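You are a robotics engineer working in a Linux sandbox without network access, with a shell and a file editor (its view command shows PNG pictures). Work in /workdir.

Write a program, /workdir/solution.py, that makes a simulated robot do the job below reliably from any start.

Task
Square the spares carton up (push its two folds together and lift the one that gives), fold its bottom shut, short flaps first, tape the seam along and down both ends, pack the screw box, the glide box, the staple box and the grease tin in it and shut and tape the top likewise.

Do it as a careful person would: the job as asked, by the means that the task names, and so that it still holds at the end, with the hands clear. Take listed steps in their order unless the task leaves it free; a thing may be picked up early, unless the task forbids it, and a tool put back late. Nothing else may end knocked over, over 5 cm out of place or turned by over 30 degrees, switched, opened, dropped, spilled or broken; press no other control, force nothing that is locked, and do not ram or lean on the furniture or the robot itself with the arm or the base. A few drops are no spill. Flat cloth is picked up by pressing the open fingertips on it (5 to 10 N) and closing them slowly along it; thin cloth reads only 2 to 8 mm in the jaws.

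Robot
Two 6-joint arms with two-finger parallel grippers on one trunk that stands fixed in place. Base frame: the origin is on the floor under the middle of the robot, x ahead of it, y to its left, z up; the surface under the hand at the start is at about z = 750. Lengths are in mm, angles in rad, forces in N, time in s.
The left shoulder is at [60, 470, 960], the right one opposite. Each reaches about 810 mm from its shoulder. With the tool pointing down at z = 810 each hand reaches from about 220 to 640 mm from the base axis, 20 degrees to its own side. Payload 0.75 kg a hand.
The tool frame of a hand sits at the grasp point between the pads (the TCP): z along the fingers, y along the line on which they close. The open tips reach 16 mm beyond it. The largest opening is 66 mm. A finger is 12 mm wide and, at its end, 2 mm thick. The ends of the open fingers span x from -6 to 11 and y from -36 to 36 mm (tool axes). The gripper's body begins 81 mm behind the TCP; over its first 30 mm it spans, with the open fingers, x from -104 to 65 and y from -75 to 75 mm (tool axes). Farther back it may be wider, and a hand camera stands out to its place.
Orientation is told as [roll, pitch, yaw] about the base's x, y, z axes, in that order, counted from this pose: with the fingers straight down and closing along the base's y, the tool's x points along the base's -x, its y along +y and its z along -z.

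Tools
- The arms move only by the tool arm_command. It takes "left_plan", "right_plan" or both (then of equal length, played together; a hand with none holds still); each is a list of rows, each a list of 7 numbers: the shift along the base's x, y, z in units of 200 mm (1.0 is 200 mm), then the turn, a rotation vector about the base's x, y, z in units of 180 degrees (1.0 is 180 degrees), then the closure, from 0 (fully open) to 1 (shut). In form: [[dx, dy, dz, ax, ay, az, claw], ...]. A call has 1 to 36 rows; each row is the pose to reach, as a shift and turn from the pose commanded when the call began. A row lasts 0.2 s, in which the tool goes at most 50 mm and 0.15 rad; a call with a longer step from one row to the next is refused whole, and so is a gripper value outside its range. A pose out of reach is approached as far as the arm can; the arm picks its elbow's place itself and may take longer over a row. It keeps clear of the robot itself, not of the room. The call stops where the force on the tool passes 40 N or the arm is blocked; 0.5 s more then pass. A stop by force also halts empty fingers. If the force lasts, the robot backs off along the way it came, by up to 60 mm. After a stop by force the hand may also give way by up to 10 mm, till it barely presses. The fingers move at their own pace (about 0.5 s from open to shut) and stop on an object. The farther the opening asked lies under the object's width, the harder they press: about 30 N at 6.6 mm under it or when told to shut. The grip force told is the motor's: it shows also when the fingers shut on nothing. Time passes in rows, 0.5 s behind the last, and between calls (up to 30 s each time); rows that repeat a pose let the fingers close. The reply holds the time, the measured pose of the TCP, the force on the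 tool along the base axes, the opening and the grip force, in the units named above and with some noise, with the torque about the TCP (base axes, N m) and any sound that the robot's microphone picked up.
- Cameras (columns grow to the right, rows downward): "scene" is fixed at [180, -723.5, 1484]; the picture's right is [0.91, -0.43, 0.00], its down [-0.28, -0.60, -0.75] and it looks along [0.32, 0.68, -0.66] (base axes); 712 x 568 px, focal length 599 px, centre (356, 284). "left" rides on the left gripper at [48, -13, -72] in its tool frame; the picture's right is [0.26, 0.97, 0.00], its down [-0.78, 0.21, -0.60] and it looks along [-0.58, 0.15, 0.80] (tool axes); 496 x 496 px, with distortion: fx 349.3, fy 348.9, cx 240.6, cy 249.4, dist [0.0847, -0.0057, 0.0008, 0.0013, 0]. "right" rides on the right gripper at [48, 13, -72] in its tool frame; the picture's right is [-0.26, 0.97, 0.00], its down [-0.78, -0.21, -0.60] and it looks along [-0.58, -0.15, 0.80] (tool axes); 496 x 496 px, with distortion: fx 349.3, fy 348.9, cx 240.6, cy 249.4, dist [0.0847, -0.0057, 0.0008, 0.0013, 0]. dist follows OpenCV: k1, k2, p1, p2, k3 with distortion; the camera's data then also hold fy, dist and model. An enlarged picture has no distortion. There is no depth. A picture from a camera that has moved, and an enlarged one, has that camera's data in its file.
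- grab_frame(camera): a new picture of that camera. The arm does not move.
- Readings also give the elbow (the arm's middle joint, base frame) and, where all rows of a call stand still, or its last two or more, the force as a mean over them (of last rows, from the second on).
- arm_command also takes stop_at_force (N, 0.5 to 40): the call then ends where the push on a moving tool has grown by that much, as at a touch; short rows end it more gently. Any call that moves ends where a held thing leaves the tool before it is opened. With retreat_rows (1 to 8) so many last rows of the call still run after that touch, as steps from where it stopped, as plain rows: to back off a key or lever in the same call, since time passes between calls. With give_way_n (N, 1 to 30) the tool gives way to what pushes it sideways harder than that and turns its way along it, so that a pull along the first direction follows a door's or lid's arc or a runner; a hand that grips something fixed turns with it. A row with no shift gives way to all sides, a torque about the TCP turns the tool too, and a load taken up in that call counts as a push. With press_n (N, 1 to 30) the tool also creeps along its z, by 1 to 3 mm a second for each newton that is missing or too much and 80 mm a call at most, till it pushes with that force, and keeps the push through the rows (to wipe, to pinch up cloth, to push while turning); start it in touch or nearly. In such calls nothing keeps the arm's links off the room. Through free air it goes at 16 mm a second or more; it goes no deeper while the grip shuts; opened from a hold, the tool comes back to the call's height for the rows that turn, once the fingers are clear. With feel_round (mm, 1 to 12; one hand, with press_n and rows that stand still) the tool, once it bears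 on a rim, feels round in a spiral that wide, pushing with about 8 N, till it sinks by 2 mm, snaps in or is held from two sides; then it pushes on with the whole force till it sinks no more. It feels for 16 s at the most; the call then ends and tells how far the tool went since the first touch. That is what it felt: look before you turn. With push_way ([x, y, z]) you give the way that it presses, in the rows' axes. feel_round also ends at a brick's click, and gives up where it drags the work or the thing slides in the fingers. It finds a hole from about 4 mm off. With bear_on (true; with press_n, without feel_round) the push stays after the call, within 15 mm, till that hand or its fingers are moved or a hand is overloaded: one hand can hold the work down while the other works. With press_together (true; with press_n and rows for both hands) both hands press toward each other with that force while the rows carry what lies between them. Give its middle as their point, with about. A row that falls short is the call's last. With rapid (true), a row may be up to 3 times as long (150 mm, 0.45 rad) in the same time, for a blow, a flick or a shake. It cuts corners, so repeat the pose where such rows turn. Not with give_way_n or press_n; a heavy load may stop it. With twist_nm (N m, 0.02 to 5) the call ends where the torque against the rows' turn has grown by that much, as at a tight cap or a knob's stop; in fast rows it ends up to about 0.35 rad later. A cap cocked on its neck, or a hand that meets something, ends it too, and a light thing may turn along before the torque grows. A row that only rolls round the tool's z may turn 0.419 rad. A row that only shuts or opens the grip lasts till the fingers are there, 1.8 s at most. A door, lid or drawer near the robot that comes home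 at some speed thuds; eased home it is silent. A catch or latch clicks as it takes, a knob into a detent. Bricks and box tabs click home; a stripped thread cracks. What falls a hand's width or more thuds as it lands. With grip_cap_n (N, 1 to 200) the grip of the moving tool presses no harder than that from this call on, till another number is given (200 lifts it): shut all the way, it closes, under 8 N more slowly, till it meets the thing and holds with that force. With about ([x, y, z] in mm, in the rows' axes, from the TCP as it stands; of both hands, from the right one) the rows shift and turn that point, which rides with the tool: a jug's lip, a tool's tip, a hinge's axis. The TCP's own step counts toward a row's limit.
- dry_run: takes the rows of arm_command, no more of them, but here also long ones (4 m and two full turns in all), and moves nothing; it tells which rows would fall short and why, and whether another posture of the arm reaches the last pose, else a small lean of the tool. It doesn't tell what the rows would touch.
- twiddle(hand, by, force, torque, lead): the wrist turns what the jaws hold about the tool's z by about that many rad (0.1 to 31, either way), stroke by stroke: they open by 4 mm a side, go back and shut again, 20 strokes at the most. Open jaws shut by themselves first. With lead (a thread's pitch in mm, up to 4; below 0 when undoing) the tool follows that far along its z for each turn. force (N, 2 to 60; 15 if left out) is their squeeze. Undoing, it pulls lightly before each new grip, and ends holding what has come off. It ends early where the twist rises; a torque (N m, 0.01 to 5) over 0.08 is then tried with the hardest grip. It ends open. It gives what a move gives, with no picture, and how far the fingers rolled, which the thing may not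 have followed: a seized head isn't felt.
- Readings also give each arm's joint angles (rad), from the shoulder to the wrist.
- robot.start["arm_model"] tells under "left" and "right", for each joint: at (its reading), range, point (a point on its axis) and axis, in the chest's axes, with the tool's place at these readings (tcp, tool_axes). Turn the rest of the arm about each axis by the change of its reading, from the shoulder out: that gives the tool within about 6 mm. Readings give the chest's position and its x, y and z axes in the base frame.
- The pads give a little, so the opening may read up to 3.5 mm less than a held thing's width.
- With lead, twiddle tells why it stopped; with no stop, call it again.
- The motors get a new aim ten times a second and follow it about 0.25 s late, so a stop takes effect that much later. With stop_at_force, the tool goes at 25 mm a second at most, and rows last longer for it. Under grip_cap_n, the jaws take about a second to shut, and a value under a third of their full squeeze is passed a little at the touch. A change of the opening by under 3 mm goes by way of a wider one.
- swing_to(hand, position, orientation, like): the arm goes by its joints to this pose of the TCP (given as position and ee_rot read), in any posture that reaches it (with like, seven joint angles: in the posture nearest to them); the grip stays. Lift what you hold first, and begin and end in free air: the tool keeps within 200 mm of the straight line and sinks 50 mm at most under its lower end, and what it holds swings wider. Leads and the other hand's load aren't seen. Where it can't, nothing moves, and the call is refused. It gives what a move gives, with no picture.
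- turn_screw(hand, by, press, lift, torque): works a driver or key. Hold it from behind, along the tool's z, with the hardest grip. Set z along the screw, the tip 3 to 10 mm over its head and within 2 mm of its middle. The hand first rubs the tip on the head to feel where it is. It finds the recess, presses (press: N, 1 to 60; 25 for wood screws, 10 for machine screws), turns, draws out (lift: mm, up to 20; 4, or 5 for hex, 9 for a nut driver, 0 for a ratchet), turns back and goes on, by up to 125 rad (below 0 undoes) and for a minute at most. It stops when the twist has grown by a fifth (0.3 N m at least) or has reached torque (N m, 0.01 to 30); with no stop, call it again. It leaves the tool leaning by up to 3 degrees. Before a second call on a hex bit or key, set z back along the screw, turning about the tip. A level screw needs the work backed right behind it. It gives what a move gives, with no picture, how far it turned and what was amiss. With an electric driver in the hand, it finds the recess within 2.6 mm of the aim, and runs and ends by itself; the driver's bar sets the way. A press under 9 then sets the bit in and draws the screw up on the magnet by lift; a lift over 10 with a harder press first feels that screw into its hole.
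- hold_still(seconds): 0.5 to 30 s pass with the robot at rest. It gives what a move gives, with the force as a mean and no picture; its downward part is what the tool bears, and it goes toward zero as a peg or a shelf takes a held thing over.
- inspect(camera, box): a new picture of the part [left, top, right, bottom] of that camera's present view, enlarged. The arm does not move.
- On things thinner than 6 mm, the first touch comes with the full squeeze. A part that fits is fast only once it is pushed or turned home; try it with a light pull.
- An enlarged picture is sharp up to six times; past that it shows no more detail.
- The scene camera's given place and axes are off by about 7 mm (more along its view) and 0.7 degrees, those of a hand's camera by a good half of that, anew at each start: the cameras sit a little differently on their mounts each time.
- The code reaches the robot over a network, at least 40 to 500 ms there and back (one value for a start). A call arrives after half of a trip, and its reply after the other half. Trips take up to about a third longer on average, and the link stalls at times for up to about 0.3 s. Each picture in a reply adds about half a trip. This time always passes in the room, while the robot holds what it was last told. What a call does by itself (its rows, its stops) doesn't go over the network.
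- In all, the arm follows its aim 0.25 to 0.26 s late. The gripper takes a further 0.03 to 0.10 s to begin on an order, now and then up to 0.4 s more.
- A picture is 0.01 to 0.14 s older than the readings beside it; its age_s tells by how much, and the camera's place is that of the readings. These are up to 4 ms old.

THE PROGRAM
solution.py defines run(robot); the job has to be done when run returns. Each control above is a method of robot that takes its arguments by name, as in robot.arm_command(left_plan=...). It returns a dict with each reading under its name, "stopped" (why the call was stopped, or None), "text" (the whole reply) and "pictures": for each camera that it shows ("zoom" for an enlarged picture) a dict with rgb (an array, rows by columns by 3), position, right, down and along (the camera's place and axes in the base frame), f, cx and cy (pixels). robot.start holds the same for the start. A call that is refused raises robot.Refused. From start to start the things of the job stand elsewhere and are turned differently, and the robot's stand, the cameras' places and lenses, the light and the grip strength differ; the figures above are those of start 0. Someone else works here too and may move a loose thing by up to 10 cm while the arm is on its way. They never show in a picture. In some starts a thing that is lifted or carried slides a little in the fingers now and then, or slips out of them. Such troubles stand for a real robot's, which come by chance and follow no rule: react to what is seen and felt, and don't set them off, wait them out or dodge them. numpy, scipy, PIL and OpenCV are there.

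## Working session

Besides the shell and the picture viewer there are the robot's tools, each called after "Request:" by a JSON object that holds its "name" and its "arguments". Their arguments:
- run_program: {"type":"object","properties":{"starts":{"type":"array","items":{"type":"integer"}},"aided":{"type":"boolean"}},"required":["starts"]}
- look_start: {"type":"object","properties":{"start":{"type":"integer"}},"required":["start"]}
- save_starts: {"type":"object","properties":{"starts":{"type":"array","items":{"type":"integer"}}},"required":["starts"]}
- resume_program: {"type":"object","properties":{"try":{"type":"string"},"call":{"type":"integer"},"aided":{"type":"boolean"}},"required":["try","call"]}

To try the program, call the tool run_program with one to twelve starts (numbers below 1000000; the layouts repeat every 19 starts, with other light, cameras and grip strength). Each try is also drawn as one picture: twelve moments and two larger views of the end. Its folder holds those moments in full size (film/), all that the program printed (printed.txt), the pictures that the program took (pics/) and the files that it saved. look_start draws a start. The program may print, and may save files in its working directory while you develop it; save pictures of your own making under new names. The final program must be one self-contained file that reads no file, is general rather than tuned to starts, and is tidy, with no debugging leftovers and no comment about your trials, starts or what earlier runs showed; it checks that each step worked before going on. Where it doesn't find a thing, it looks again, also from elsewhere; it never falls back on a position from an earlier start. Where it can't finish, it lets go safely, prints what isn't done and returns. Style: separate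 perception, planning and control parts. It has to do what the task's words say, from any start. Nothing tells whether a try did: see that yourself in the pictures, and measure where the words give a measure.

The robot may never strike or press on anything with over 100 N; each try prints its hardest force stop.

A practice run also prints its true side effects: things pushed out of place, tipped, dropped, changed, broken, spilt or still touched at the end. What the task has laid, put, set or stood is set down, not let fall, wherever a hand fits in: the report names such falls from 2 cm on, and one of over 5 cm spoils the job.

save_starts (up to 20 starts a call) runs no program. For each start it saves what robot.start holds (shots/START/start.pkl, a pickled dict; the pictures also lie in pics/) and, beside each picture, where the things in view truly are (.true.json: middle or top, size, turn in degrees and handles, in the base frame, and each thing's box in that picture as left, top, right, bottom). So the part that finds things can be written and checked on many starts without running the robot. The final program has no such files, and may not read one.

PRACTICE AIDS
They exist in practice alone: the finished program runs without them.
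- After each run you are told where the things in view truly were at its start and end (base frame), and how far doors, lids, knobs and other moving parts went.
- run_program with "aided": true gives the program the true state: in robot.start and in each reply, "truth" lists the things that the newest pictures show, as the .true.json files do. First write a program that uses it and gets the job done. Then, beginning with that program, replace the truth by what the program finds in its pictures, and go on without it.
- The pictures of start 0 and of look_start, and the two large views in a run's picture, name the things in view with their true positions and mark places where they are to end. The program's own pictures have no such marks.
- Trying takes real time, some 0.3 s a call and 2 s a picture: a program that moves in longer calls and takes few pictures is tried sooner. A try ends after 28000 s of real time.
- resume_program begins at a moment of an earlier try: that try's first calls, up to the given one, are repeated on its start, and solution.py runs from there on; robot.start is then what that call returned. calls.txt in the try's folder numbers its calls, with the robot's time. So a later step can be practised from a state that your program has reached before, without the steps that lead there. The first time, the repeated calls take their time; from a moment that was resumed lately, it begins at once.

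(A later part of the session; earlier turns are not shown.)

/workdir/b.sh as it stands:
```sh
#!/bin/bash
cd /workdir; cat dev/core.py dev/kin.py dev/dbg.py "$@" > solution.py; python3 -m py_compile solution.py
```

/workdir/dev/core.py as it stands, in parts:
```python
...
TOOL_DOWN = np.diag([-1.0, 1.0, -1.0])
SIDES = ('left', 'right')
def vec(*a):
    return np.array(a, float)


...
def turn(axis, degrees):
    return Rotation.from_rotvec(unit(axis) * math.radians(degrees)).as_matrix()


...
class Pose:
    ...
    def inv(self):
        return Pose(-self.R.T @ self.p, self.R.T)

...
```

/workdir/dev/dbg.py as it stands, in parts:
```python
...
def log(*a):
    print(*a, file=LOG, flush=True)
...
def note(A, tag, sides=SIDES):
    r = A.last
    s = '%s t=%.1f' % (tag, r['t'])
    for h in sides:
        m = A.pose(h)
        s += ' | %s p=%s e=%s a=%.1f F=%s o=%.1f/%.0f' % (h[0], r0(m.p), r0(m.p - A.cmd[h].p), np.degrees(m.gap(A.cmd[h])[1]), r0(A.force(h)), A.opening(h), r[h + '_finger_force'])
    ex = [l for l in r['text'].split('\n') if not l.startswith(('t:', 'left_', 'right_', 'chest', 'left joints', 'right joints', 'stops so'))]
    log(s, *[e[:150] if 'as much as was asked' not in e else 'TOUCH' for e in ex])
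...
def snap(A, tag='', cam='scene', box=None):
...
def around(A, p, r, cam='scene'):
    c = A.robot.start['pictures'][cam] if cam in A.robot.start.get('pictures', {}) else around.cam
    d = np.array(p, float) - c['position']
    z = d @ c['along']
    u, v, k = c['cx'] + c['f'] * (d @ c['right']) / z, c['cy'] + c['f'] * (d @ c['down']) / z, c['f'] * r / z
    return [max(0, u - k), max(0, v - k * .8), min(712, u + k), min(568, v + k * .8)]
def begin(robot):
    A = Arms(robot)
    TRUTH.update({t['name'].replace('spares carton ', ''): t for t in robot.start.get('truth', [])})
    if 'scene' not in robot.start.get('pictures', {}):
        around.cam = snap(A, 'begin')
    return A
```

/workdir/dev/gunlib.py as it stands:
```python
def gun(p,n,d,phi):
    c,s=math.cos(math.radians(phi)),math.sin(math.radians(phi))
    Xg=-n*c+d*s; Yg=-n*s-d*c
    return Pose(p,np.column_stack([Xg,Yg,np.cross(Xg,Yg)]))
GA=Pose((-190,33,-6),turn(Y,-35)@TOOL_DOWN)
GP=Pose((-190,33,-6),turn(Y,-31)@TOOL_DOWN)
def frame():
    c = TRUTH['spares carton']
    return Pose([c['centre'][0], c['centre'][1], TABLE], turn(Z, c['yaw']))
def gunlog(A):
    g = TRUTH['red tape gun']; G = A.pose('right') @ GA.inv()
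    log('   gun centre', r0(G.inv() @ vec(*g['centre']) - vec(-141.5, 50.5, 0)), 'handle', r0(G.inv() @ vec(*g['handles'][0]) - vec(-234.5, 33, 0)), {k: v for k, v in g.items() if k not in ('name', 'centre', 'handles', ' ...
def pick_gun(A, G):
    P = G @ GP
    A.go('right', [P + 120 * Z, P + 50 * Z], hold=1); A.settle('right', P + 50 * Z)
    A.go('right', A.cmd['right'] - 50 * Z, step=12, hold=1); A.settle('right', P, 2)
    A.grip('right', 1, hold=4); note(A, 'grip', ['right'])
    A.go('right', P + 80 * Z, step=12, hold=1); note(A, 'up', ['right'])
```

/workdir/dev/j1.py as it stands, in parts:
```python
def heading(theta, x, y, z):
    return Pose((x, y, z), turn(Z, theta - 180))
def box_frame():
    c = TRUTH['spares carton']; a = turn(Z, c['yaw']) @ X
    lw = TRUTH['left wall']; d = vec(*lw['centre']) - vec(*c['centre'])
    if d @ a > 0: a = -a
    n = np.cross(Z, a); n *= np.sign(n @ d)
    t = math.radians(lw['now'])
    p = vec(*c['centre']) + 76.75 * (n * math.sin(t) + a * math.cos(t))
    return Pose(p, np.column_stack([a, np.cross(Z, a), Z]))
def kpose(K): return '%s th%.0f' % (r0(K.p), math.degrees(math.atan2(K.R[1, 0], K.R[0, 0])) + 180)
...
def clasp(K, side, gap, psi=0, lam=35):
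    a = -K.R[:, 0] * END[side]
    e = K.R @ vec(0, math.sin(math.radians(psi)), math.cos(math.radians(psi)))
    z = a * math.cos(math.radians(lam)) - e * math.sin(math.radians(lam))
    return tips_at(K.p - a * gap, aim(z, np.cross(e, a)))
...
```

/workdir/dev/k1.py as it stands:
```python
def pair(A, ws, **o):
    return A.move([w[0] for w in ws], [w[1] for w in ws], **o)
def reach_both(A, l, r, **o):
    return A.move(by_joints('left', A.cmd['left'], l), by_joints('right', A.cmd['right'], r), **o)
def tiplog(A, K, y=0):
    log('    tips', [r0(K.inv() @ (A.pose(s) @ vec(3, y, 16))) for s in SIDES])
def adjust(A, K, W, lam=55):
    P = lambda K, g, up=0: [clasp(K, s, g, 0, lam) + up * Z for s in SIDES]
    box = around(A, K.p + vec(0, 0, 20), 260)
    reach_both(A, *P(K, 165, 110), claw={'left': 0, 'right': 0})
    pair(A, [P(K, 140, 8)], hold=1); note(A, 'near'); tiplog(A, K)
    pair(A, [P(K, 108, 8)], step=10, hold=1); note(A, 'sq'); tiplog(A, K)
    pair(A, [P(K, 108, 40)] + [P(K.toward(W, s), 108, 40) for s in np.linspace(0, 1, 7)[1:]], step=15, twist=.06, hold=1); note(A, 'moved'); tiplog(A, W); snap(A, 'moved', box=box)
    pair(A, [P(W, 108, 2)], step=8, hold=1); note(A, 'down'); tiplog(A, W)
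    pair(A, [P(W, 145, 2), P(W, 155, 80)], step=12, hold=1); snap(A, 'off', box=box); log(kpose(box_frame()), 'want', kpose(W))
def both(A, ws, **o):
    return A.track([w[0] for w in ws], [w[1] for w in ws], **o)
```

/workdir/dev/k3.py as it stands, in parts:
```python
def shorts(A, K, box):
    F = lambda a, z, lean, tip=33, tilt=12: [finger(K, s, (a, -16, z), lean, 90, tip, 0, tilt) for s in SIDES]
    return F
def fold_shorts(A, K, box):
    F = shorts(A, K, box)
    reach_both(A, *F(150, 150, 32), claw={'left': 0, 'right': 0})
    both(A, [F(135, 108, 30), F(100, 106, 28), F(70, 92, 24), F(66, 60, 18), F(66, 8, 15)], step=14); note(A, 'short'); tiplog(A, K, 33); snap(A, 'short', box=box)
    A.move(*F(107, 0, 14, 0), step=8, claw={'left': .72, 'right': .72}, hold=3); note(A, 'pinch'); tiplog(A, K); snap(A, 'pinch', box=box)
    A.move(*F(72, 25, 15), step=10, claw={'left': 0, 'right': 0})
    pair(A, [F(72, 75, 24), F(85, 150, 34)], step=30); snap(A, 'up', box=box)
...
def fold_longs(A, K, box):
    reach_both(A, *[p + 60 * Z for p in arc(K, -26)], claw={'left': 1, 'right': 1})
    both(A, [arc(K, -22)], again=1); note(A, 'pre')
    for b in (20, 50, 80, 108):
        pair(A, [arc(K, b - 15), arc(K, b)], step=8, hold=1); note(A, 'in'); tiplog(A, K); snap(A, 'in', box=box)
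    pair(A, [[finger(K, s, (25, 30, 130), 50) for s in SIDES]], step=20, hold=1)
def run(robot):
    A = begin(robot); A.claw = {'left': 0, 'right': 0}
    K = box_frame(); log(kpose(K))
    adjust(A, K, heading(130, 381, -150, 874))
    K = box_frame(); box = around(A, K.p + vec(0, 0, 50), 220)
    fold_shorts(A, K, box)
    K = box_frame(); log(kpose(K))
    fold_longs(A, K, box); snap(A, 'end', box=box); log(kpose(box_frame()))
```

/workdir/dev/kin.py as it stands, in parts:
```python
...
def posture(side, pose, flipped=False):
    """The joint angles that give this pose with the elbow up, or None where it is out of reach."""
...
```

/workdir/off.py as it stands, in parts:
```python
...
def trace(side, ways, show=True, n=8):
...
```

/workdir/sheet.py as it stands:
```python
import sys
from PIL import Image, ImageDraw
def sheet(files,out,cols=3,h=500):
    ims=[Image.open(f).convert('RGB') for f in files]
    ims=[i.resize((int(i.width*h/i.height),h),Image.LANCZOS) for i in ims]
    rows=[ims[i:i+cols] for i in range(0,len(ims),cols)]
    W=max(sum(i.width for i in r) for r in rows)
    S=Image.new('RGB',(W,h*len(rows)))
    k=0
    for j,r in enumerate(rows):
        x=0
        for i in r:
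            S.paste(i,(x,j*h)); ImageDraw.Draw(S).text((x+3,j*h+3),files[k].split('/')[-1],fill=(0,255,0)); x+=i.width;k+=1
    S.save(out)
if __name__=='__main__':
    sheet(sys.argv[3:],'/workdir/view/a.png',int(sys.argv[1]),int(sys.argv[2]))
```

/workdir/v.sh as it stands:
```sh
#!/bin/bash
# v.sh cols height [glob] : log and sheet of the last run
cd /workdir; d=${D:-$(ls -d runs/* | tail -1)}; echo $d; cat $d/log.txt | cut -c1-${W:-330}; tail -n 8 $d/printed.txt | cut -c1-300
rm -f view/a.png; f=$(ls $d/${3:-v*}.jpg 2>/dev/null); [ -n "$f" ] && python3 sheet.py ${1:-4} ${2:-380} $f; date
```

Request:
{"name": "resume_program", "arguments": {"try": "027_start16", "call": 46, "aided": true}}

```text
start 16: the program crashed; ended at 109 s after 10 calls; force stops 0; side effects: none; picture: runs/042_start16/film.png
truly, at the start (base frame, mm): spares carton middle [421.0, -57.0, 752.0], turned -90.0 degrees; screw box middle [372.0, 225.0, 771.0], turned 2.0 degrees; spares carton inside top [379.0, -57.0, 828.0], turned -90.0 degrees; glide box middle [460.0, 333.0, 781.0], turned 2.0 degrees; staple box middle [464.0, 231.0, 768.0], turned 2.0 degrees; grease tin middle [368.0, 329.0, 774.0], turned 2.0 degrees; spares carton front bottom flap middle [335.0, -57.0, 752.0], turned to 0.0 degrees (shut 90.0, open 0.0); spares carton left bottom flap middle [338.0, -22.0, 758.0], turned to 0.0 degrees (shut 90.0, open 0.0); spares carton back bottom flap middle [335.0, -207.0, 761.0], turned to 0.0 degrees (shut 90.0, open 0.0); spares carton left wall middle [421.0, -22.0, 758.0], turned to 2.0 degrees (shut 90.0, open 0.0); spares carton back wall middle [421.0, -207.0, 761.0], turned to 178.0 degrees (shut 90.0, open 0.0); spares carton front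 top flap middle [507.0, -57.0, 752.0], turned to 0.0 degrees (shut 90.0, open 0.0); spares carton left top flap middle [503.0, -22.0, 758.0], turned to 0.0 degrees (shut 90.0, open 0.0); spares carton back top flap middle [508.0, -207.0, 761.0], turned to 0.0 degrees (shut 90.0, open 0.0); picking tray middle [416.0, 279.0, 757.0], turned 2.0 degrees; screw middle [636.0, 24.0, 821.0], turned -90.0 degrees
truly, at the end (base frame, mm): spares carton middle [332.0, -189.0, 874.0], turned -34.0 degrees; screw box middle [372.0, 225.0, 771.0], turned 2.0 degrees; glide box middle [460.0, 333.0, 781.0], turned 2.0 degrees; staple box middle [464.0, 231.0, 768.0], turned 2.0 degrees; grease tin middle [368.0, 329.0, 774.0], turned 2.0 degrees; spares carton left bottom flap middle [299.0, -79.0, 956.0], turned to 0.0 degrees (shut 90.0, open 0.0); spares carton right bottom flap middle [485.0, -204.0, 956.0], turned to -0.0 degrees (shut 90.0, open 0.0); spares carton left wall middle [299.0, -79.0, 874.0], turned to 71.5 degrees (shut 90.0, open 0.0); spares carton right wall middle [485.0, -204.0, 874.0], turned to 71.5 degrees (shut 90.0, open 0.0); spares carton left top flap middle [299.0, -79.0, 792.0], turned to 0.0 degrees (shut 90.0, open 0.0); spares carton front bottom flap middle [332.0, -189.0, 960.0], turned to 0.1 degrees (shut 90.0, open 0.0); spares carton right top flap middle [485.0, -204.0, 792.0], turned to -0.0 degrees (shut 90.0, open 0.0); spares carton back bottom flap middle [452.0, -94.0, 960.0], turned to 0.0 degrees (shut 90.0, open 0.0); spares carton back wall middle [452.0, -94.0, 874.0], turned to 108.5 degrees (shut 90.0, open 0.0); spares carton front top flap middle [332.0, -189.0, 788.0], turned to 0.4 degrees (shut 90.0, open 0.0);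 spares carton back top flap middle [452.0, -94.0, 788.0], turned to 0.3 degrees (shut 90.0, open 0.0)
truly, parts that move: spares carton front bottom flap turns from 90 (shut) to 0 (open) degrees: 0 at the start, 0 to 0.1 on the way, 0.1 at the end; spares carton left bottom flap turns from 90 (shut) to 0 (open) degrees: 0 at the start, 0 to 0 on the way, 0 at the end; spares carton back bottom flap turns from 90 (shut) to 0 (open) degrees: 0 at the start, 0 to 0 on the way, 0 at the end; spares carton left wall turns from 90 (shut) to 0 (open) degrees: 2 at the start, 2 to 89.2 on the way, 71.5 at the end; spares carton back wall turns from 90 (shut) to 0 (open) degrees: 178 at the start, 90.8 to 178 on the way, 108.5 at the end; spares carton front top flap turns from 90 (shut) to 0 (open) degrees: 0 at the start, 0 to 0.5 on the way, 0.4 at the end; spares carton left top flap turns from 90 (shut) to 0 (open) degrees: 0 at the start, 0 to 0 on the way, 0 at the end; spares carton back top flap turns from 90 (shut) to 0 (open) degrees: 0 at the start, 0 to 0.3 on the way, 0.3 at the end
Traceback (most recent call last):
  File "solution.py", line 325, in run
    fold_shorts(A, K, box)
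    ~~~~~~~~~~~^^^^^^^^^^^
  File "solution.py", line 307, in fold_shorts
    reach_both(A, *F(150, 150, 32), claw={'left': 0, 'right': 0})
    ~~~~~~~~~~^^^^^^^^^^^^^^^^^^^^^^^^^^^^^^^^^^^^^^^^^^^^^^^^^^^
  File "solution.py", line 288, in reach_both
    return A.move(by_joints('left', A.cmd['left'], l), by_joints('right', A.cmd['right'], r), **o)
                                                       ~~~~~~~~~^^^^^^^^^^^^^^^^^^^^^^^^^^^^
  File "solution.py", line 220, in by_joints
    return [Pose(start.p + s * (end.p - start.p), forward(side, a + s * (b - a)).R) for s in np.linspace(0, 1, n + 1)[1:]]
                                                                         ~~^~~
TypeError: unsupported operand type(s) for -: 'NoneType' and 'float'
```

```bash
cd /workdir; ./v.sh 4 330
```

```text
runs/042_start16
  snap 1 begin bbf=0 fbf=0.1 lbf=0 ltf=0 lw=89.2 rbf=-0 rtf=-0 rw=89.2 | ton 293,-113,874 y-89 t90 | gun 459,-530,779 y0 t0
370,-113,874 th91
near t=95.0 | l p=367,41,902 e=0,5,6 a=1.9 F=-1,1,4 o=66.0/0 | r p=372,-264,901 e=0,-2,6 a=1.1 F=2,-1,4 o=65.9/0
    tips ['-148,0,13', '145,0,12']
sq t=97.0 | l p=368,13,897 e=0,9,2 a=2.0 F=-8,11,0 o=66.0/0 | r p=369,-238,897 e=-3,-8,2 a=1.5 F=-7,-6,0 o=65.9/0
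    tips ['-120,0,8', '119,-3,8']
moved t=101.2 | l p=304,-55,930 e=-2,5,3 a=1.9 F=-3,11,0 o=66.0/0 | r p=455,-244,928 e=-2,-4,1 a=1.5 F=-12,-3,-1 o=65.9/0
    tips ['-116,2,41', '113,-4,40']
  snap 2 moved bbf=0 bw=107.6 fbf=0.1 ftf=0.5 lbf=0 ltf=0 lw=72.4 rbf=-0 rtf=-0 rw=72.4 | ton 331,-187,874 y-35 t90
down t=104.1 | l p=304,-57,896 e=-1,3,7 a=1.8 F=1,-1,3 o=66.0/0 | r p=457,-244,894 e=0,-4,5 a=1.2 F=0,0,4 o=65.9/0
    tips ['-114,1,7', '114,-3,5']
  snap 3 off bbf=0 bw=108.5 fbf=0.1 ftf=0.4 lbf=0 ltf=0 lw=71.5 rbf=-0 rtf=-0 rw=71.5 | ton 332,-189,874 y-34 t90
393,-142,874 th146 want 381,-150,874 th130
    ~~~~~~~~~~^^^^^^^^^^^^^^^^^^^^^^^^^^^^^^^^^^^^^^^^^^^^^^^^^^^
  File "solution.py", line 288, in reach_both
    return A.move(by_joints('left', A.cmd['left'], l), by_joints('right', A.cmd['right'], r), **o)
                                                       ~~~~~~~~~^^^^^^^^^^^^^^^^^^^^^^^^^^^^
  File "solution.py", line 220, in by_joints
    return [Pose(start.p + s * (end.p - start.p), forward(side, a + s * (b - a)).R) for s in np.linspace(0, 1, n + 1)[1:]]
                                                                         ~~^~~
TypeError: unsupported operand type(s) for -: 'NoneType' and 'float'
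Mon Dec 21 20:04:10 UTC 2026
```

View /workdir/view/a.png

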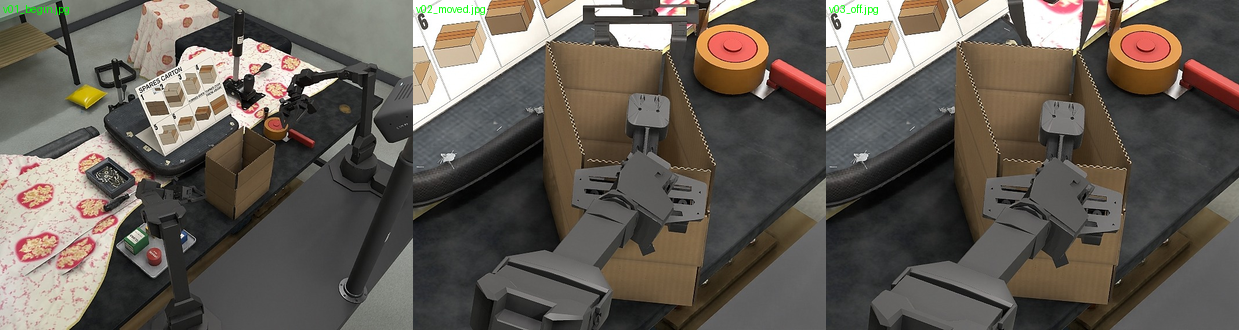

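```bash
cd /workdir
python3 - <<'E'
s=open('dev/k3.py').read()
s=s[:s.index('def run(')]
open('dev/k3.py','w').write(s)
E
cat > dev/k4.py <<'E'
def run(robot):
    A = begin(robot); A.claw = {'left': 0, 'right': 0}
    K = box_frame(); log(kpose(K)); box = around(A, K.p + vec(0, 0, 50), 260)
    F = shorts(A, K, box)
    reach_both(A, *F(150, 150, 32), claw={'left': 0, 'right': 0})
    both(A, [F(135, 108, 30), F(100, 106, 28), F(70, 92, 24), F(66, 60, 18)], step=14); note(A, 'short')
    pair(A, [F(80, 150, 30)], step=30); snap(A, 'up', box=box)
    for lam in (35, 55):
        K = box_frame(); log(kpose(K))
        P = lambda K, g, up=0: [clasp(K, s, g, 0, lam) + up * Z for s in SIDES]
        reach_both(A, *P(K, 165, 110), claw={'left': 0, 'right': 0})
        pair(A, [P(K, 140, 0)], hold=1)
        pair(A, [P(K, 106, 0)], step=10); note(A, 'sq'); tiplog(A, K)
        pair(A, [P(K, 106, 50)], step=15); note(A, 'lift'); tiplog(A, K); snap(A, 'lift', box=box)
        A.last = robot.hold_still(seconds=4); note(A, 'held'); snap(A, 'held', box=box)
        pair(A, [P(K, 106, -4)], step=15); pair(A, [P(K, 145, 0), P(K, 160, 90)]); snap(A, 'off', box=box)
    K = box_frame(); log(kpose(K))
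    adjust(A, K, heading(130, 381, -150, 874))
    K = box_frame(); box = around(A, K.p + vec(0, 0, 50), 220)
    fold_shorts(A, K, box)
    K = box_frame(); log(kpose(K))
    fold_longs(A, K, box); snap(A, 'end', box=box); log(kpose(box_frame()))
E
./b.sh dev/j1.py dev/k1.py dev/k3.py dev/k4.py
```

```text
(no output)
```

Request:
{"name": "resume_program", "arguments": {"try": "027_start16", "call": 46, "aided": true}}

```text
start 16: the program ran to its end; ended at 212 s after 62 calls; force stops 0; side effects: none; picture: runs/043_start16/film.png
truly, at the start (base frame, mm): spares carton middle [421.0, -57.0, 752.0], turned -90.0 degrees; screw box middle [372.0, 225.0, 771.0], turned 2.0 degrees; spares carton inside top [379.0, -57.0, 828.0], turned -90.0 degrees; glide box middle [460.0, 333.0, 781.0], turned 2.0 degrees; staple box middle [464.0, 231.0, 768.0], turned 2.0 degrees; grease tin middle [368.0, 329.0, 774.0], turned 2.0 degrees; spares carton front bottom flap middle [335.0, -57.0, 752.0], turned to 0.0 degrees (shut 90.0, open 0.0); spares carton left bottom flap middle [338.0, -22.0, 758.0], turned to 0.0 degrees (shut 90.0, open 0.0); spares carton back bottom flap middle [335.0, -207.0, 761.0], turned to 0.0 degrees (shut 90.0, open 0.0); spares carton left wall middle [421.0, -22.0, 758.0], turned to 2.0 degrees (shut 90.0, open 0.0); spares carton back wall middle [421.0, -207.0, 761.0], turned to 178.0 degrees (shut 90.0, open 0.0); spares carton front top flap middle [507.0, -57.0, 752.0], turned to 0.0 degrees (shut 90.0, open 0.0); spares carton left top flap middle [503.0, -22.0, 758.0], turned to 0.0 degrees (shut 90.0, open 0.0); spares carton back top flap middle [508.0, -207.0, 761.0], turned to 0.0 degrees (shut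 90.0, open 0.0); picking tray middle [416.0, 279.0, 757.0], turned 2.0 degrees; screw middle [636.0, 24.0, 821.0], turned -90.0 degrees
truly, at the end (base frame, mm): spares carton middle [330.0, -191.0, 874.0], turned -44.0 degrees; screw box middle [372.0, 225.0, 771.0], turned 2.0 degrees; glide box middle [460.0, 333.0, 781.0], turned 2.0 degrees; staple box middle [464.0, 231.0, 768.0], turned 2.0 degrees; grease tin middle [368.0, 329.0, 774.0], turned 2.0 degrees; spares carton back bottom flap middle [419.0, -104.0, 947.0], turned to 49.0 degrees (shut 90.0, open 0.0); spares carton front bottom flap middle [350.0, -170.0, 947.0], turned to 48.8 degrees (shut 90.0, open 0.0); spares carton left bottom flap middle [331.0, -86.0, 915.0], turned to 94.4 degrees (shut 90.0, open 0.0); spares carton right bottom flap middle [438.0, -188.0, 917.0], turned to 91.5 degrees (shut 90.0, open 0.0); spares carton back wall middle [439.0, -83.0, 874.0], turned to 91.4 degrees (shut 90.0, open 0.0); spares carton left wall middle [304.0, -59.0, 874.0], turned to 88.6 degrees (shut 90.0, open 0.0); spares carton back top flap middle [439.0, -83.0, 788.0], turned to 0.3 degrees (shut 90.0, open 0.0); spares carton left top flap middle [304.0, -59.0, 792.0], turned to 0.0 degrees (shut 90.0, open 0.0); spares carton front top flap middle [331.0, -190.0, 788.0], turned to 2.1 degrees (shut 90.0, open 0.0); spares carton right top flap middle [464.0, -215.0, 792.0], turned to -0.1 degrees (shut 90.0, open 0.0); carton leaflet middle [770.0, -210.0, 963.0], turned -90.0 degrees
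truly, parts that move: spares carton front bottom flap turns from 90 (shut) to 0 (open) degrees: 0 at the start, -3.1 to 90.6 on the way, 48.8 at the end; spares carton left bottom flap turns from 90 (shut) to 0 (open) degrees: 0 at the start, 0 to 166.1 on the way, 94.4 at the end; spares carton back bottom flap turns from 90 (shut) to 0 (open) degrees: 0 at the start, -3.3 to 90.5 on the way, 49 at the end; spares carton left wall turns from 90 (shut) to 0 (open) degrees: 2 at the start, 2 to 91.1 on the way, 88.6 at the end; spares carton back wall turns from 90 (shut) to 0 (open) degrees: 178 at the start, 88.9 to 178 on the way, 91.4 at the end; spares carton front top flap turns from 90 (shut) to 0 (open) degrees: 0 at the start, -0.2 to 3.6 on the way, 2.1 at the end; spares carton left top flap turns from 90 (shut) to 0 (open) degrees: 0 at the start, 0 to 0 on the way, 0 at the end; spares carton back top flap turns from 90 (shut) to 0 (open) degrees: 0 at the start, -0.6 to 1.9 on the way, 0.3 at the end
```

```bash
cd /workdir; ./v.sh 5 270
```

```text
runs/043_start16
  snap 1 begin bbf=0 fbf=0.1 lbf=0 ltf=0 lw=89.2 rbf=-0 rtf=-0 rw=89.2 | ton 293,-113,874 y-89 t90 | gun 459,-530,779 y0 t0
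370,-113,874 th91
short t=101.9 | l p=351,-15,946 e=6,6,11 a=1.1 F=-6,8,1 o=65.9/0 | r p=385,-208,944 e=-1,-6,5 a=0.8 F=-6,-6,2 o=66.2/0
  snap 2 up bbf=0 bw=89.5 fbf=0.1 ftf=1.5 lbf=35.6 ltf=0 lw=90.5 rbf=36.1 rtf=-0 rw=90.5 | ton 294,-121,874 y-88 t90
371,-118,874 th92
sq t=114.0 | l p=371,14,887 e=4,12,4 a=1.6 F=-8,13,5 o=65.4/0 | r p=374,-248,888 e=-1,-11,5 a=0.9 F=-8,-7,5 o=66.1/0
    tips ['-120,5,1', '119,-1,2']
lift t=115.7 | l p=373,14,917 e=6,13,-16 a=3.5 F=1,3,-8 o=65.8/0 | r p=375,-245,928 e=0,-9,-5 a=2.2 F=0,-3,-7 o=66.2/0
    tips ['-121,6,31', '117,-1,42']
  snap 3 lift bbf=0 bw=89.9 fbf=0.1 ftf=-0.2 lbf=35.6 ltf=0 lw=90.1 rbf=36.1 rtf=-0 rw=90.1 | ton 301,-117,905 y-89 t88
held t=121.3 | l p=373,14,920 e=6,12,-14 a=3.4 F=2,3,-7 o=65.8/0 | r p=376,-246,929 e=1,-9,-4 a=2.0 F=1,-4,-6 o=66.2/0
  snap 4 held bbf=0 bw=90.5 fbf=0.1 ftf=-0.1 lbf=35.6 ltf=0 lw=89.5 rbf=36.1 rtf=-0 rw=89.5 | ton 312,-119,869 y-88 t67
  snap 5 off bbf=0 bw=91.4 fbf=0.1 ftf=1.2 lbf=35.3 ltf=0 lw=88.6 rbf=35.8 rtf=-0.1 rw=88.6 | ton 309,-115,874 y-88 t90
386,-114,874 th92
sq t=133.5 | l p=385,12,888 e=3,11,1 a=2.1 F=-8,12,1 o=65.8/0 | r p=387,-239,889 e=-3,-10,2 a=1.4 F=-7,-7,1 o=66.2/0
    tips ['-119,3,-1', '119,-4,0']
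lift t=135.3 | l p=385,11,921 e=4,10,-16 a=3.7 F=0,0,-7 o=65.8/0 | r p=388,-238,929 e=-2,-9,-8 a=2.3 F=0,-2,-6 o=66.2/0
    tips ['-119,3,32', '118,-3,40']
  snap 6 lift bbf=-0 bw=94.4 fbf=0 ftf=1 lbf=35.3 ltf=0 lw=85.6 rbf=35.8 rtf=-0.1 rw=85.6 | ton 312,-115,874 y-85 t90
held t=140.9 | l p=386,11,924 e=4,10,-14 a=3.4 F=3,0,-5 o=65.8/0 | r p=389,-238,931 e=-1,-9,-6 a=2.1 F=1,-2,-6 o=66.2/0
  snap 7 held bbf=-0 bw=94.4 fbf=0 ftf=1 lbf=35.3 ltf=0 lw=85.6 rbf=35.8 rtf=-0.1 rw=85.6 | ton 312,-115,874 y-85 t90
  snap 8 off bbf=-0.6 bw=95.1 fbf=-0.5 ftf=0.9 lbf=35.2 ltf=0 lw=84.9 rbf=35.8 rtf=-0.1 rw=84.9 | ton 314,-115,874 y-83 t90
391,-112,874 th97
near t=151.4 | l p=374,39,902 e=1,3,7 a=1.7 F=0,1,4 o=65.8/0 | r p=407,-265,900 e=-2,-4,5 a=1.0 F=3,-1,4 o=66.2/0
    tips ['-146,1,13', '147,-3,11']
sq t=153.3 | l p=376,12,896 e=-1,8,1 a=2.1 F=-8,11,0 o=65.8/0 | r p=402,-237,896 e=-3,-8,1 a=1.4 F=-8,-5,1 o=66.2/0
    tips ['-119,0,7', '118,-5,7']
moved t=157.5 | l p=302,-55,928 e=-3,6,1 a=2.4 F=-5,13,-1 o=65.8/0 | r p=458,-250,928 e=2,-10,1 a=1.3 F=-11,-6,-2 o=66.2/0
    tips ['-117,1,39', '119,-5,39']
  snap 9 moved bbf=-0.6 bw=95.1 fbf=-0.5 ftf=0.8 lbf=35.2 ltf=0 lw=84.9 rbf=35.8 rtf=-0.1 rw=84.9 | ton 332,-191,874 y-47 t90
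down t=160.4 | l p=302,-57,894 e=-4,3,5 a=2.0 F=-3,2,4 o=65.8/0 | r p=461,-250,894 e=4,-10,5 a=1.0 F=5,-2,3 o=66.2/0
    tips ['-116,-1,5', '121,-3,5']
  snap 10 off bbf=-0.6 bw=95.2 fbf=-0.6 ftf=0.8 lbf=35.2 ltf=0 lw=84.8 rbf=35.8 rtf=-0.1 rw=84.8 | ton 332,-191,874 y-46 t90
392,-143,874 th134 want 381,-150,874 th130
short t=179.0 | l p=312,-79,888 e=0,3,12 a=1.7 F=1,-2,6 o=66.0/0 | r p=471,-204,896 e=-3,0,9 a=1.0 F=2,1,6 o=66.2/0
    tips ['-66,-14,7', '63,15,15']
  snap 11 short bbf=-1.5 bw=92.6 fbf=-1.5 ftf=0.2 lbf=135.6 ltf=0 lw=87.4 rbf=122.8 rtf=-0.1 rw=87.4 | ton 337,-196,874 y-46 t90
pinch t=182.4 | l p=304,-69,882 e=0,5,-8 a=2.6 F=6,-11,-2 o=18.5/1 | r p=474,-211,891 e=-7,1,1 a=1.6 F=-12,-4,0 o=18.7/2
    tips ['-111,-12,-8', '101,12,1']
  snap 12 pinch bbf=-1.4 bw=93 fbf=-1.4 ftf=0.7 lbf=166 ltf=0 lw=87 rbf=161.1 rtf=-0.1 rw=87 | ton 328,-189,874 y-48 t90
  snap 13 up bbf=-1.4 bw=92.6 fbf=-1.4 ftf=0.7 lbf=103.4 ltf=0 lw=87.4 rbf=104.1 rtf=-0.1 rw=87.4 | ton 323,-184,874 y-50 t90
384,-137,874 th130
pre t=196.1 | l p=461,-68,994 e=4,5,3 a=1.6 F=3,-2,5 o=0.1/26 | r p=310,-206,994 e=1,-2,7 a=1.2 F=2,0,3 o=0.0/26
in t=198.7 | l p=444,-77,998 e=23,19,3 a=2.3 F=-4,14,0 o=0.1/26 | r p=343,-184,998 e=-3,-5,3 a=1.4 F=-11,-8,1 o=0.0/26
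    tips ['2,86,111', '-1,-62,111']
  snap 14 in bbf=11.6 btf=1.5 bw=92.6 fbf=17.1 ftf=0.5 lbf=100.8 lw=87.4 rbf=101.1 rtf=-0.1 rw=87.4 | ton 331,-189,874 y-44 t90
in t=201.7 | l p=424,-93,989 e=25,16,12 a=1.9 F=4,3,7 o=0.1/25 | r p=362,-166,982 e=-7,0,6 a=2.2 F=-14,-6,5 o=0.0/26
    tips ['2,60,102', '-3,-35,96']
  snap 15 in bbf=31.2 btf=0.8 bw=91.5 fbf=42.4 ftf=1.7 lbf=94.4 lw=88.5 rbf=91.5 rtf=-0.1 rw=88.5 | ton 330,-190,874 y-44 t90
in t=204.8 | l p=409,-99,966 e=25,14,18 a=1.5 F=4,-1,10 o=0.1/26 | r p=378,-162,955 e=-5,-1,8 a=1.5 F=-8,-4,6 o=0.0/26
    tips ['-3,44,79', '5,-21,69']
  snap 16 in bbf=59.3 btf=-0.4 bw=91.4 fbf=74.2 ftf=2.9 lbf=94.4 lw=88.6 rbf=91.5 rtf=-0.1 rw=88.6 | ton 329,-191,874 y-44 t90
in t=207.7 | l p=385,-111,942 e=1,-2,25 a=1.7 F=4,-9,12 o=0.1/26 | r p=384,-162,938 e=0,4,20 a=2.1 F=6,2,20 o=0.0/26
    tips ['-9,17,56', '9,-15,52']
  snap 17 in bbf=90.5 btf=-0.6 bw=91.4 fbf=90.6 ftf=3 lbf=95.8 ltf=0 lw=88.6 rbf=93.3 rw=88.6 | ton 329,-192,874 y-44 t90
  snap 18 end bbf=49 btf=0.3 bw=91.4 fbf=48.8 ftf=2.1 lbf=94.4 ltf=0 lw=88.6 rbf=91.5 rw=88.6 | ton 330,-191,874 y-44 t90
385,-137,874 th136
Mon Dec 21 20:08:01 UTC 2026
```

View /workdir/view/a.png

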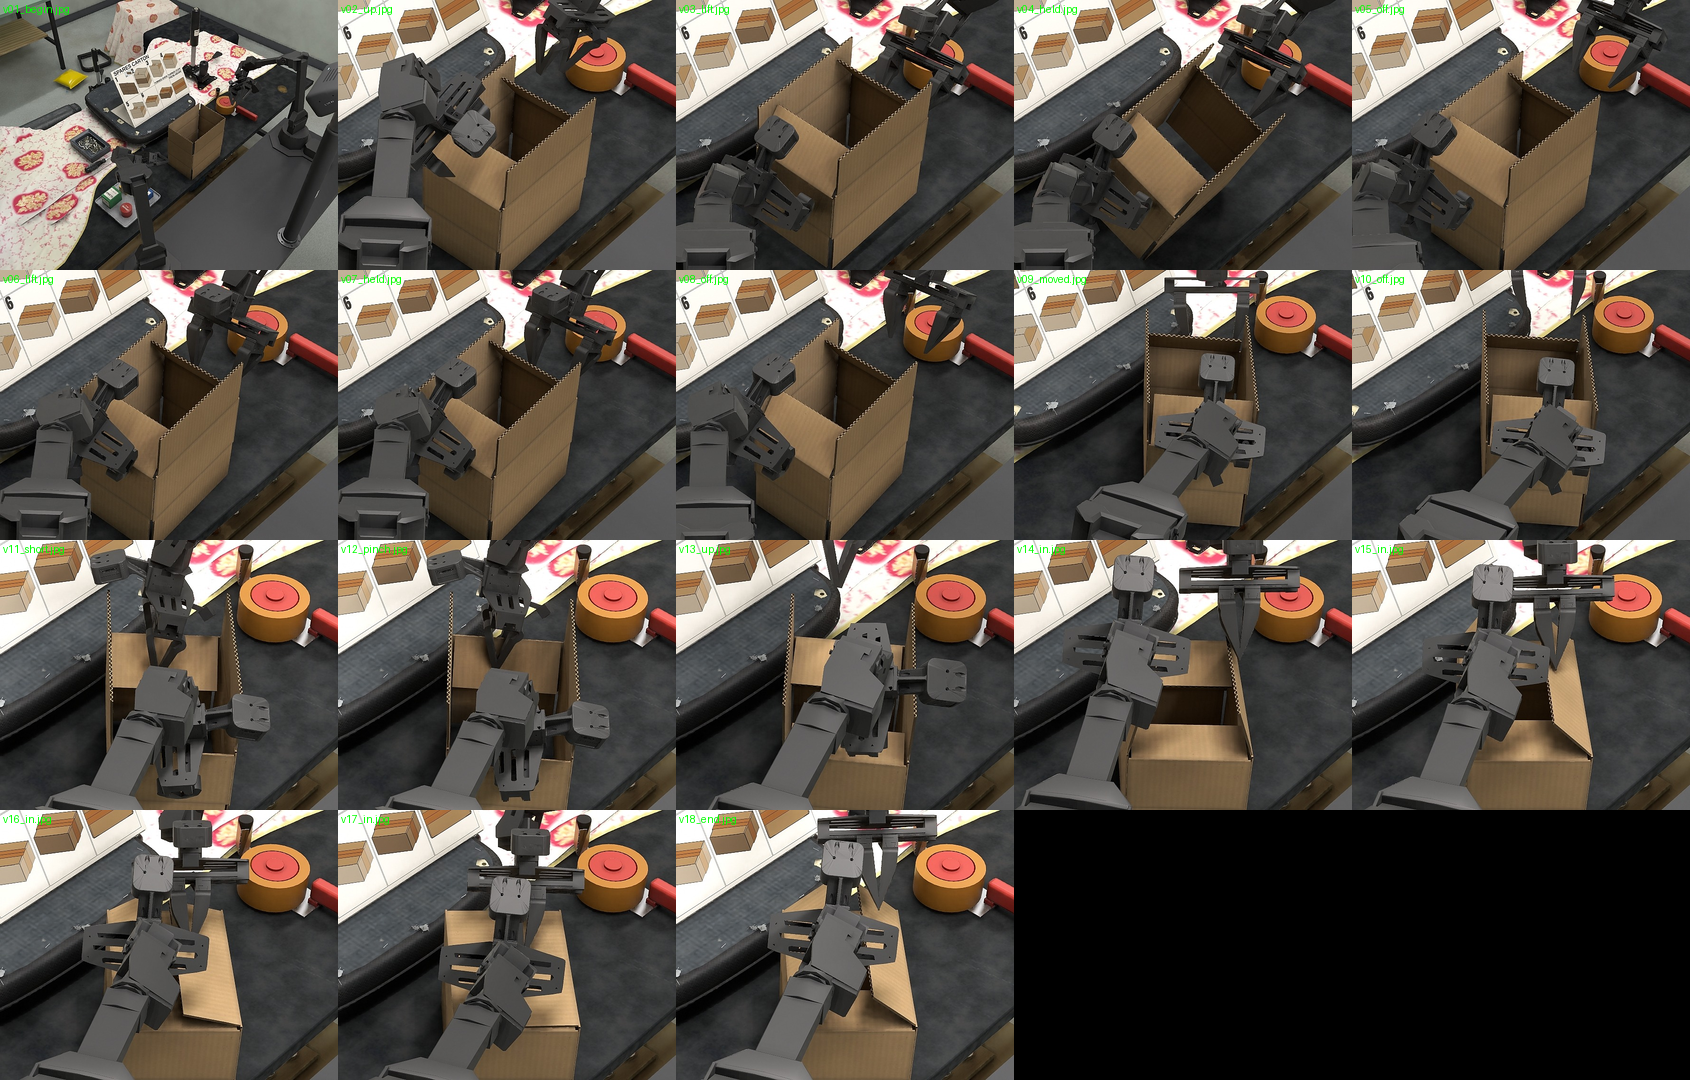

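```bash
cd /workdir
cat > dev/tape.py <<'E'
def grip_b(s): return Pose((-190, 33, -6), turn(Y, -s) @ turn(Z, 180) @ TOOL_DOWN)
def roller(K, a, z, lean, w=0):
    """z: height of the roller's middle over the top; lean > 0 has the handle toward the right end."""
    return gun(K @ vec(a, w, 51.5 + z), Z, -K.R[:, 0], -lean)
E
cat > /tmp/t.py <<'E'
import sys; sys.path.insert(0,'/workdir')
from off import *
TRUTH={}
exec(open('/workdir/dev/j1.py').read()); exec(open('/workdir/dev/tape.py').read())
K=heading(130,385,-140,874)
G=roller(K,150,0,35); print(K.inv()@(G@vec(-200,0,0)), K.inv()@(G@vec(0,50,0)))
path=[(160,40,35),(150,-50,35),(110,-50,35),(110,0,35),(90,5,25),(0,5,0),(-100,5,-35),(-115,0,-48),(-115,-52,-48),(-135,-45,-20),(-150,40,-10)]
for g in (grip_b(52),GA):
    print(trace('right',[roller(K,*p)@g for p in path]))
for x,y in ((600,-580),(520,-493),(510,-520),(620,-670),(570,-737),(610,-720)):
    print(x,y,[posture('right',Pose((x,y,779))@grip_b(s)) for s in (0,20,40)])
E
python3 /tmp/t.py
```

```text
[ 35.28  -0.   215.33] [190.96  -0.    80.18]
0 [ 440. -196. 1140.] 466 [ 0.86 -0.04  0.    1.58 -0.69  1.02  0.14]
1 [ 433. -188. 1050.] 413 [ 0.89  0.01  0.    1.84 -0.86  0.83  0.42]
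2 [ 408. -158. 1050.] 421 [ 1.    0.04  0.    1.8  -0.88  0.92  0.5 ]
3 [ 408. -158. 1100.] 449 [ 1.    0.01  0.    1.67 -0.8   1.03  0.36]
4 [ 415. -166. 1117.] 462 [ 0.9  -0.03  0.    1.61 -0.57  1.    0.22]
5 [ 411. -161. 1120.] 469 [ 0.73 -0.05  0.    1.57 -0.02  0.96  0.04]
6 [ 413. -164. 1067.] 425 [ 0.46  0.    0.    1.78  0.84  0.9  -0.4 ]
7 [ 421. -173. 1028.] 404 [ 0.36  0.1   0.    1.88  1.16  0.97 -0.65]
8 [ 421. -173.  976.] 385 [ 0.36  0.18  0.    1.96  1.27  0.91 -0.84]
9 [ 365. -106. 1048.] 418 [ 0.78 -0.02  0.    1.81  0.36  0.67  0.  ]
10 [ 335.  -71. 1147.] 495 [ 0.98  0.01  0.    1.42 -0.05  1.03  0.36]
(1.0376002314464334, np.float64(0.15104489089902318))
0 [ 440. -196. 1140.] 410 [ 0.8  -0.17  0.    1.85 -0.82  0.6  -2.88]
1 [ 433. -188. 1050.] 357 [ 0.83 -0.09  0.    2.08 -1.3   0.47 -2.32]
2 [ 408. -158. 1050.] 364 [ 0.96 -0.07  0.    2.05 -1.3   0.58 -2.27]
3 [ 408. -158. 1100.] 392 [ 0.96 -0.12  0.    1.93 -1.07  0.65 -2.54]
4 [ 415. -166. 1117.] 403 [ 0.87 -0.16  0.    1.88 -0.76  0.58 -2.74]
5 [ 411. -161. 1120.] 410 [ 0.73 -0.18  0.    1.85 -0.06  0.51 -3.07]
6 [ 413. -164. 1067.] 369 [ 0.51 -0.11  0.    2.03  1.2   0.54 -3.87]
7 [ 421. -173. 1028.] 348 [ 0.41  0.    0.    2.11  1.6   0.7  -4.16]
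8 [ 421. -173.  976.] 330 [ 0.41  0.11  0.    2.19  1.81  0.72 -4.44]
9 [ 365. -106. 1048.] 364 [ 0.84 -0.11  0.    2.05  0.38  0.21 -3.14]
10 [ 335.  -71. 1147.] 440 [ 1.04 -0.12  0.    1.71 -0.32  0.62 -2.54]
(-1.3901530477840796, np.float64(0.44752433317134344))
600 -580 [array([-0.22,  0.42,  0.  ,  2.07,  0.  ,  0.66,  2.93]), array([-0.27,  0.32,  0.  ,  2.33,  0.54,  0.17,  2.35]), array([-0.33,  0.37,  0.  ,  2.53,  2.67,  0.48,  0.17])]
520 -493 [array([ 0.04,  0.24,  0.  ,  2.41,  0.  ,  0.49, -3.1 ]), array([ 0.05,  0.17,  0.  ,  2.66, -2.67,  0.04, -0.43]), array([ 0.07,  0.32,  0.  ,  2.85, -3.07,  0.73,  0.  ])]
510 -520 [array([-0.07,  0.22,  0.  ,  2.45,  0.  ,  0.47,  3.08]), array([-0.09,  0.15,  0.  ,  2.69,  2.6 ,  0.06,  0.46]), array([-0.13,  0.32,  0.  ,  2.88,  3.02,  0.76, -0.01])]
620 -670 [array([-0.42,  0.52,  0.  ,  1.87,  0.  ,  0.76,  2.72]), array([-0.51,  0.42,  0.  ,  2.13,  0.54,  0.33,  2.15]), array([-0.6 ,  0.45,  0.  ,  2.32,  2.09,  0.43,  0.52])]
570 -737 [array([-0.63,  0.5 ,  0.  ,  1.91,  0.  ,  0.73,  2.51]), array([-0.75,  0.42,  0.  ,  2.13,  0.64,  0.4 ,  1.83]), array([-0.88,  0.46,  0.  ,  2.28,  1.73,  0.53,  0.64])]
610 -720 [array([-0.54,  0.55,  0.  ,  1.8 ,  0.  ,  0.79,  2.6 ]), array([-0.64,  0.46,  0.  ,  2.05,  0.55,  0.4 ,  2.02]), array([-0.75,  0.48,  0.  ,  2.23,  1.8 ,  0.47,  0.69])]
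```

```bash
cd /workdir; sed -i 's/-K.R\[:, 0\], -lean)/-K.R[:, 0], lean)/' dev/tape.py; cat > /tmp/t.py <<'E'
import sys; sys.path.insert(0,'/workdir')
from off import *
TRUTH={}
exec(open('/workdir/dev/j1.py').read()); exec(open('/workdir/dev/tape.py').read())
K=heading(130,385,-140,874)
path=[(160,40,35),(150,-50,35),(110,-50,35),(110,0,35),(90,5,25),(0,5,0),(-100,5,-35),(-115,0,-48),(-115,-52,-48),(-135,-45,-20),(-150,40,-10)]
for g in (grip_b(52),GA):
    print(trace('right',[roller(K,*p)@g for p in path]))
G=Pose((600,-580,779))
print(trace('right',[G@grip_b(10),G@grip_b(10)+30*Z,G@grip_b(25)+80*Z,G@grip_b(40)+160*Z,G@grip_b(52)+260*Z]))
E
python3 /tmp/t.py; cat dev/e14.py; cut -c1-250 runs/034_start16/log.txt | head -12
```

```text
0 [ 580. -363. 1102.] 556 [-0.08  0.46  0.    1.01  0.86  1.52 -0.55]
1 [ 573. -355. 1012.] 512 [-0.07  0.45  0.    1.33  0.89  1.31 -0.78]
2 [ 548. -325. 1012.] 487 [-0.01  0.36  0.    1.47  0.91  1.23 -0.78]
3 [ 548. -325. 1062.] 507 [-0.01  0.33  0.    1.35  0.87  1.32 -0.66]
4 [ 518. -290. 1089.] 492 [ 0.12  0.17  0.    1.44  0.72  1.19 -0.58]
5 [ 411. -161. 1120.] 469 [ 0.73 -0.05  0.    1.57 -0.02  0.96  0.04]
6 [ 273.    3. 1105.] 542 [ 1.44  0.39  0.    1.12 -0.85  1.46  0.55]
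7 [ 239.   43. 1077.] 569 [ 1.55  0.63  0.    0.9  -1.02  1.63  0.49]
8 [ 239.   43. 1025.] 551 [ 1.55  0.64  0.    1.05 -1.01  1.54  0.63]
9 [ 281.   -7. 1070.] 506 [ 1.36  0.26  0.    1.36 -0.68  1.2   0.69]
10 [ 293.  -21. 1158.] 541 [ 1.27  0.2   0.    1.13 -0.48  1.32  0.51]
(0.5667925171784274, np.float64(0.15606522073065898))
0 [ 580. -363. 1102.] 499 [-0.11  0.29  0.    1.4   1.09  1.18  2.35]
1 [ 573. -355. 1012.] 456 [-0.09  0.34  0.    1.63  1.22  1.05  2.07]
2 [ 548. -325. 1012.] 430 [-0.02  0.26  0.    1.76  1.26  0.98  2.05]
3 [ 548. -325. 1062.] 450 [-0.02  0.2   0.    1.66  1.17  1.03  2.22]
4 [ 518. -290. 1089.] 434 [0.1  0.05 0.   1.74 1.04 0.87 2.27]
5 [ 411. -161. 1120.] 410 [ 0.73 -0.18  0.    1.85 -0.06  0.51  3.21]
6 [ 273.    3. 1105.] 484 [ 1.46  0.22  0.    1.49 -1.09  1.13  3.93]
7 [ 239.   43. 1077.] 511 [ 1.57  0.43  0.    1.33 -1.21  1.3   3.87]
8 [ 239.   43. 1025.] 494 [ 1.57  0.47  0.    1.43 -1.25  1.25  4.02]
9 [ 281.   -7. 1070.] 451 [ 1.39  0.15  0.    1.66 -1.03  0.91  4.14]
10 [ 293.  -21. 1158.] 485 [ 1.31  0.04  0.    1.48 -0.75  0.95  3.9 ]
(-1.0946337189336335, np.float64(0.2748998173119408))
0 [ 410. -547.  773.] 325 [-0.24  0.36  0.    2.21  0.1   0.41  2.81]
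1 [ 410. -547.  803.] 327 [-0.24  0.27  0.    2.2   0.08  0.51  2.83]
2 [ 410. -547.  853.] 286 [-0.28  0.05  0.    2.35  0.37  0.34  2.54]
3 [ 410. -547.  933.] 266 [-0.33 -0.21  0.    2.43  0.7   0.33  2.21]
4 [ 410. -547. 1033.] 285 [-0.38 -0.44  0.    2.36  0.72  0.46  2.24]
(0.2184449344547943, np.float64(0.05300341229562111))
def run(robot):
    A = begin(robot); A.claw = {'left': 0, 'right': 1}
    A.cmd['left'] = A.cmd['left'] - 28 * Z
    K = box_frame(); u = K.R[:, 0]
    box = around(A, K.p + vec(0, 0, 50), 210)
    H = Pose((7, 0, 5)) @ GA
    def W(a, z, lean, w=0):
        return gun(K @ vec(a, w, z), Z, -u, lean) @ H
    def rol(): return r1(K.inv() @ (A.pose('right') @ H.inv()).p)
    def go(*ws, step=10, pic=True):
        ok = A.go('right', [W(*w) for w in ws], step=step, hold=1); note(A, 'go', ['right']); log(rol())
        if pic: snap(A, 'go', box=box); gunlog(A)
        assert ok
    A.go('right', A.cmd['right'] + 160 * Z)
    A.go('right', by_joints('right', A.cmd['right'], W(170, 90, 26)), hold=1)
    go((150, -5, 26, -5), step=20, pic=False)
    for a in (120, 112, 104): go((a, -5, 26, 0), step=5, pic=False)
    go((104, 30, 26, 0), step=6)
    go((112, 58, 26, 0), (108, 72, 26, -5), step=6)
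    go((85, 70, 25, -5), (70, 55, 22, -5), (50, 55, 20, -5))
    A.go('left', [A.pose('left') + vec(0, 20, 40), A.pose('left') + vec(-40, 300, 100)])
    go((0, 55, 20, -5))
    go((-95, 55, 20, -5))
    go((-165, 60, 20, -5))
    go((-165, 40, 20, -5))
    go((-160, 15, 20, -5))
    go((-160, -5, 22, -5))
    go((-200, 40, 20), (-150, 140, 20))
    log(list(TRUTH)[8:])
pre t=274.3 | r p=361,-426,1102 e=10,-4,5 a=4.0 F=7,0,2 o=21.8/34
near t=281.6 | r p=353,-408,1006 e=9,-3,9 a=3.4 F=7,2,-1 o=21.8/33
[150.2, 3.3, 10.7]
  snap 1 near bbf=88.2 bw=90.9 fbf=90.5 ftf=0.7 lbf=92.9 ltf=-0 lw=89.1 rbf=92.1 rw=89.1 | ton 290,-112,874 y-94 t90 | gun 354,-387,965 y84 t92
   gun centre -3,-7,-6 handle -5,-5,-4 {'yaw': 84.0, 'tilt': 92} M [-0.2, 0.0, -0.1]
go t=284.2 | r p=351,-392,1001 e=6,-9,3 a=3.6 F=-7,-7,-6 o=21.8/33
[139.1, -9.8, 0.9]
  snap 2 go bbf=88.2 bw=90.9 fbf=90.5 ftf=0.7 lbf=92.9 ltf=-0 lw=89.1 rbf=92.1 rw=89.1 | ton 290,-112,874 y-94 t90 | gun 349,-373,959 y89 t90
   gun centre -4,-7,-5 handle -4,-6,-4 {'yaw': 89.0, 'tilt': 90} M [-0.2, 0.1, 0.2]
go t=286.7 | r p=353,-385,1000 e=8,-15,3 a=4.6 F=-9,-10,-4 o=21.9/33 heard: rip
[136.0, -6.1, -4.1]
  snap 3 go bbf=88.2 bw=90.9 fbf=90.5 ftf=0.7 lbf=92.9 ltf=-0 lw=89.1 rbf=92.1 rw=89.1 | ton 290,-112,874 y-94 t90 | gun 352,-368,958 y88 t90
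```

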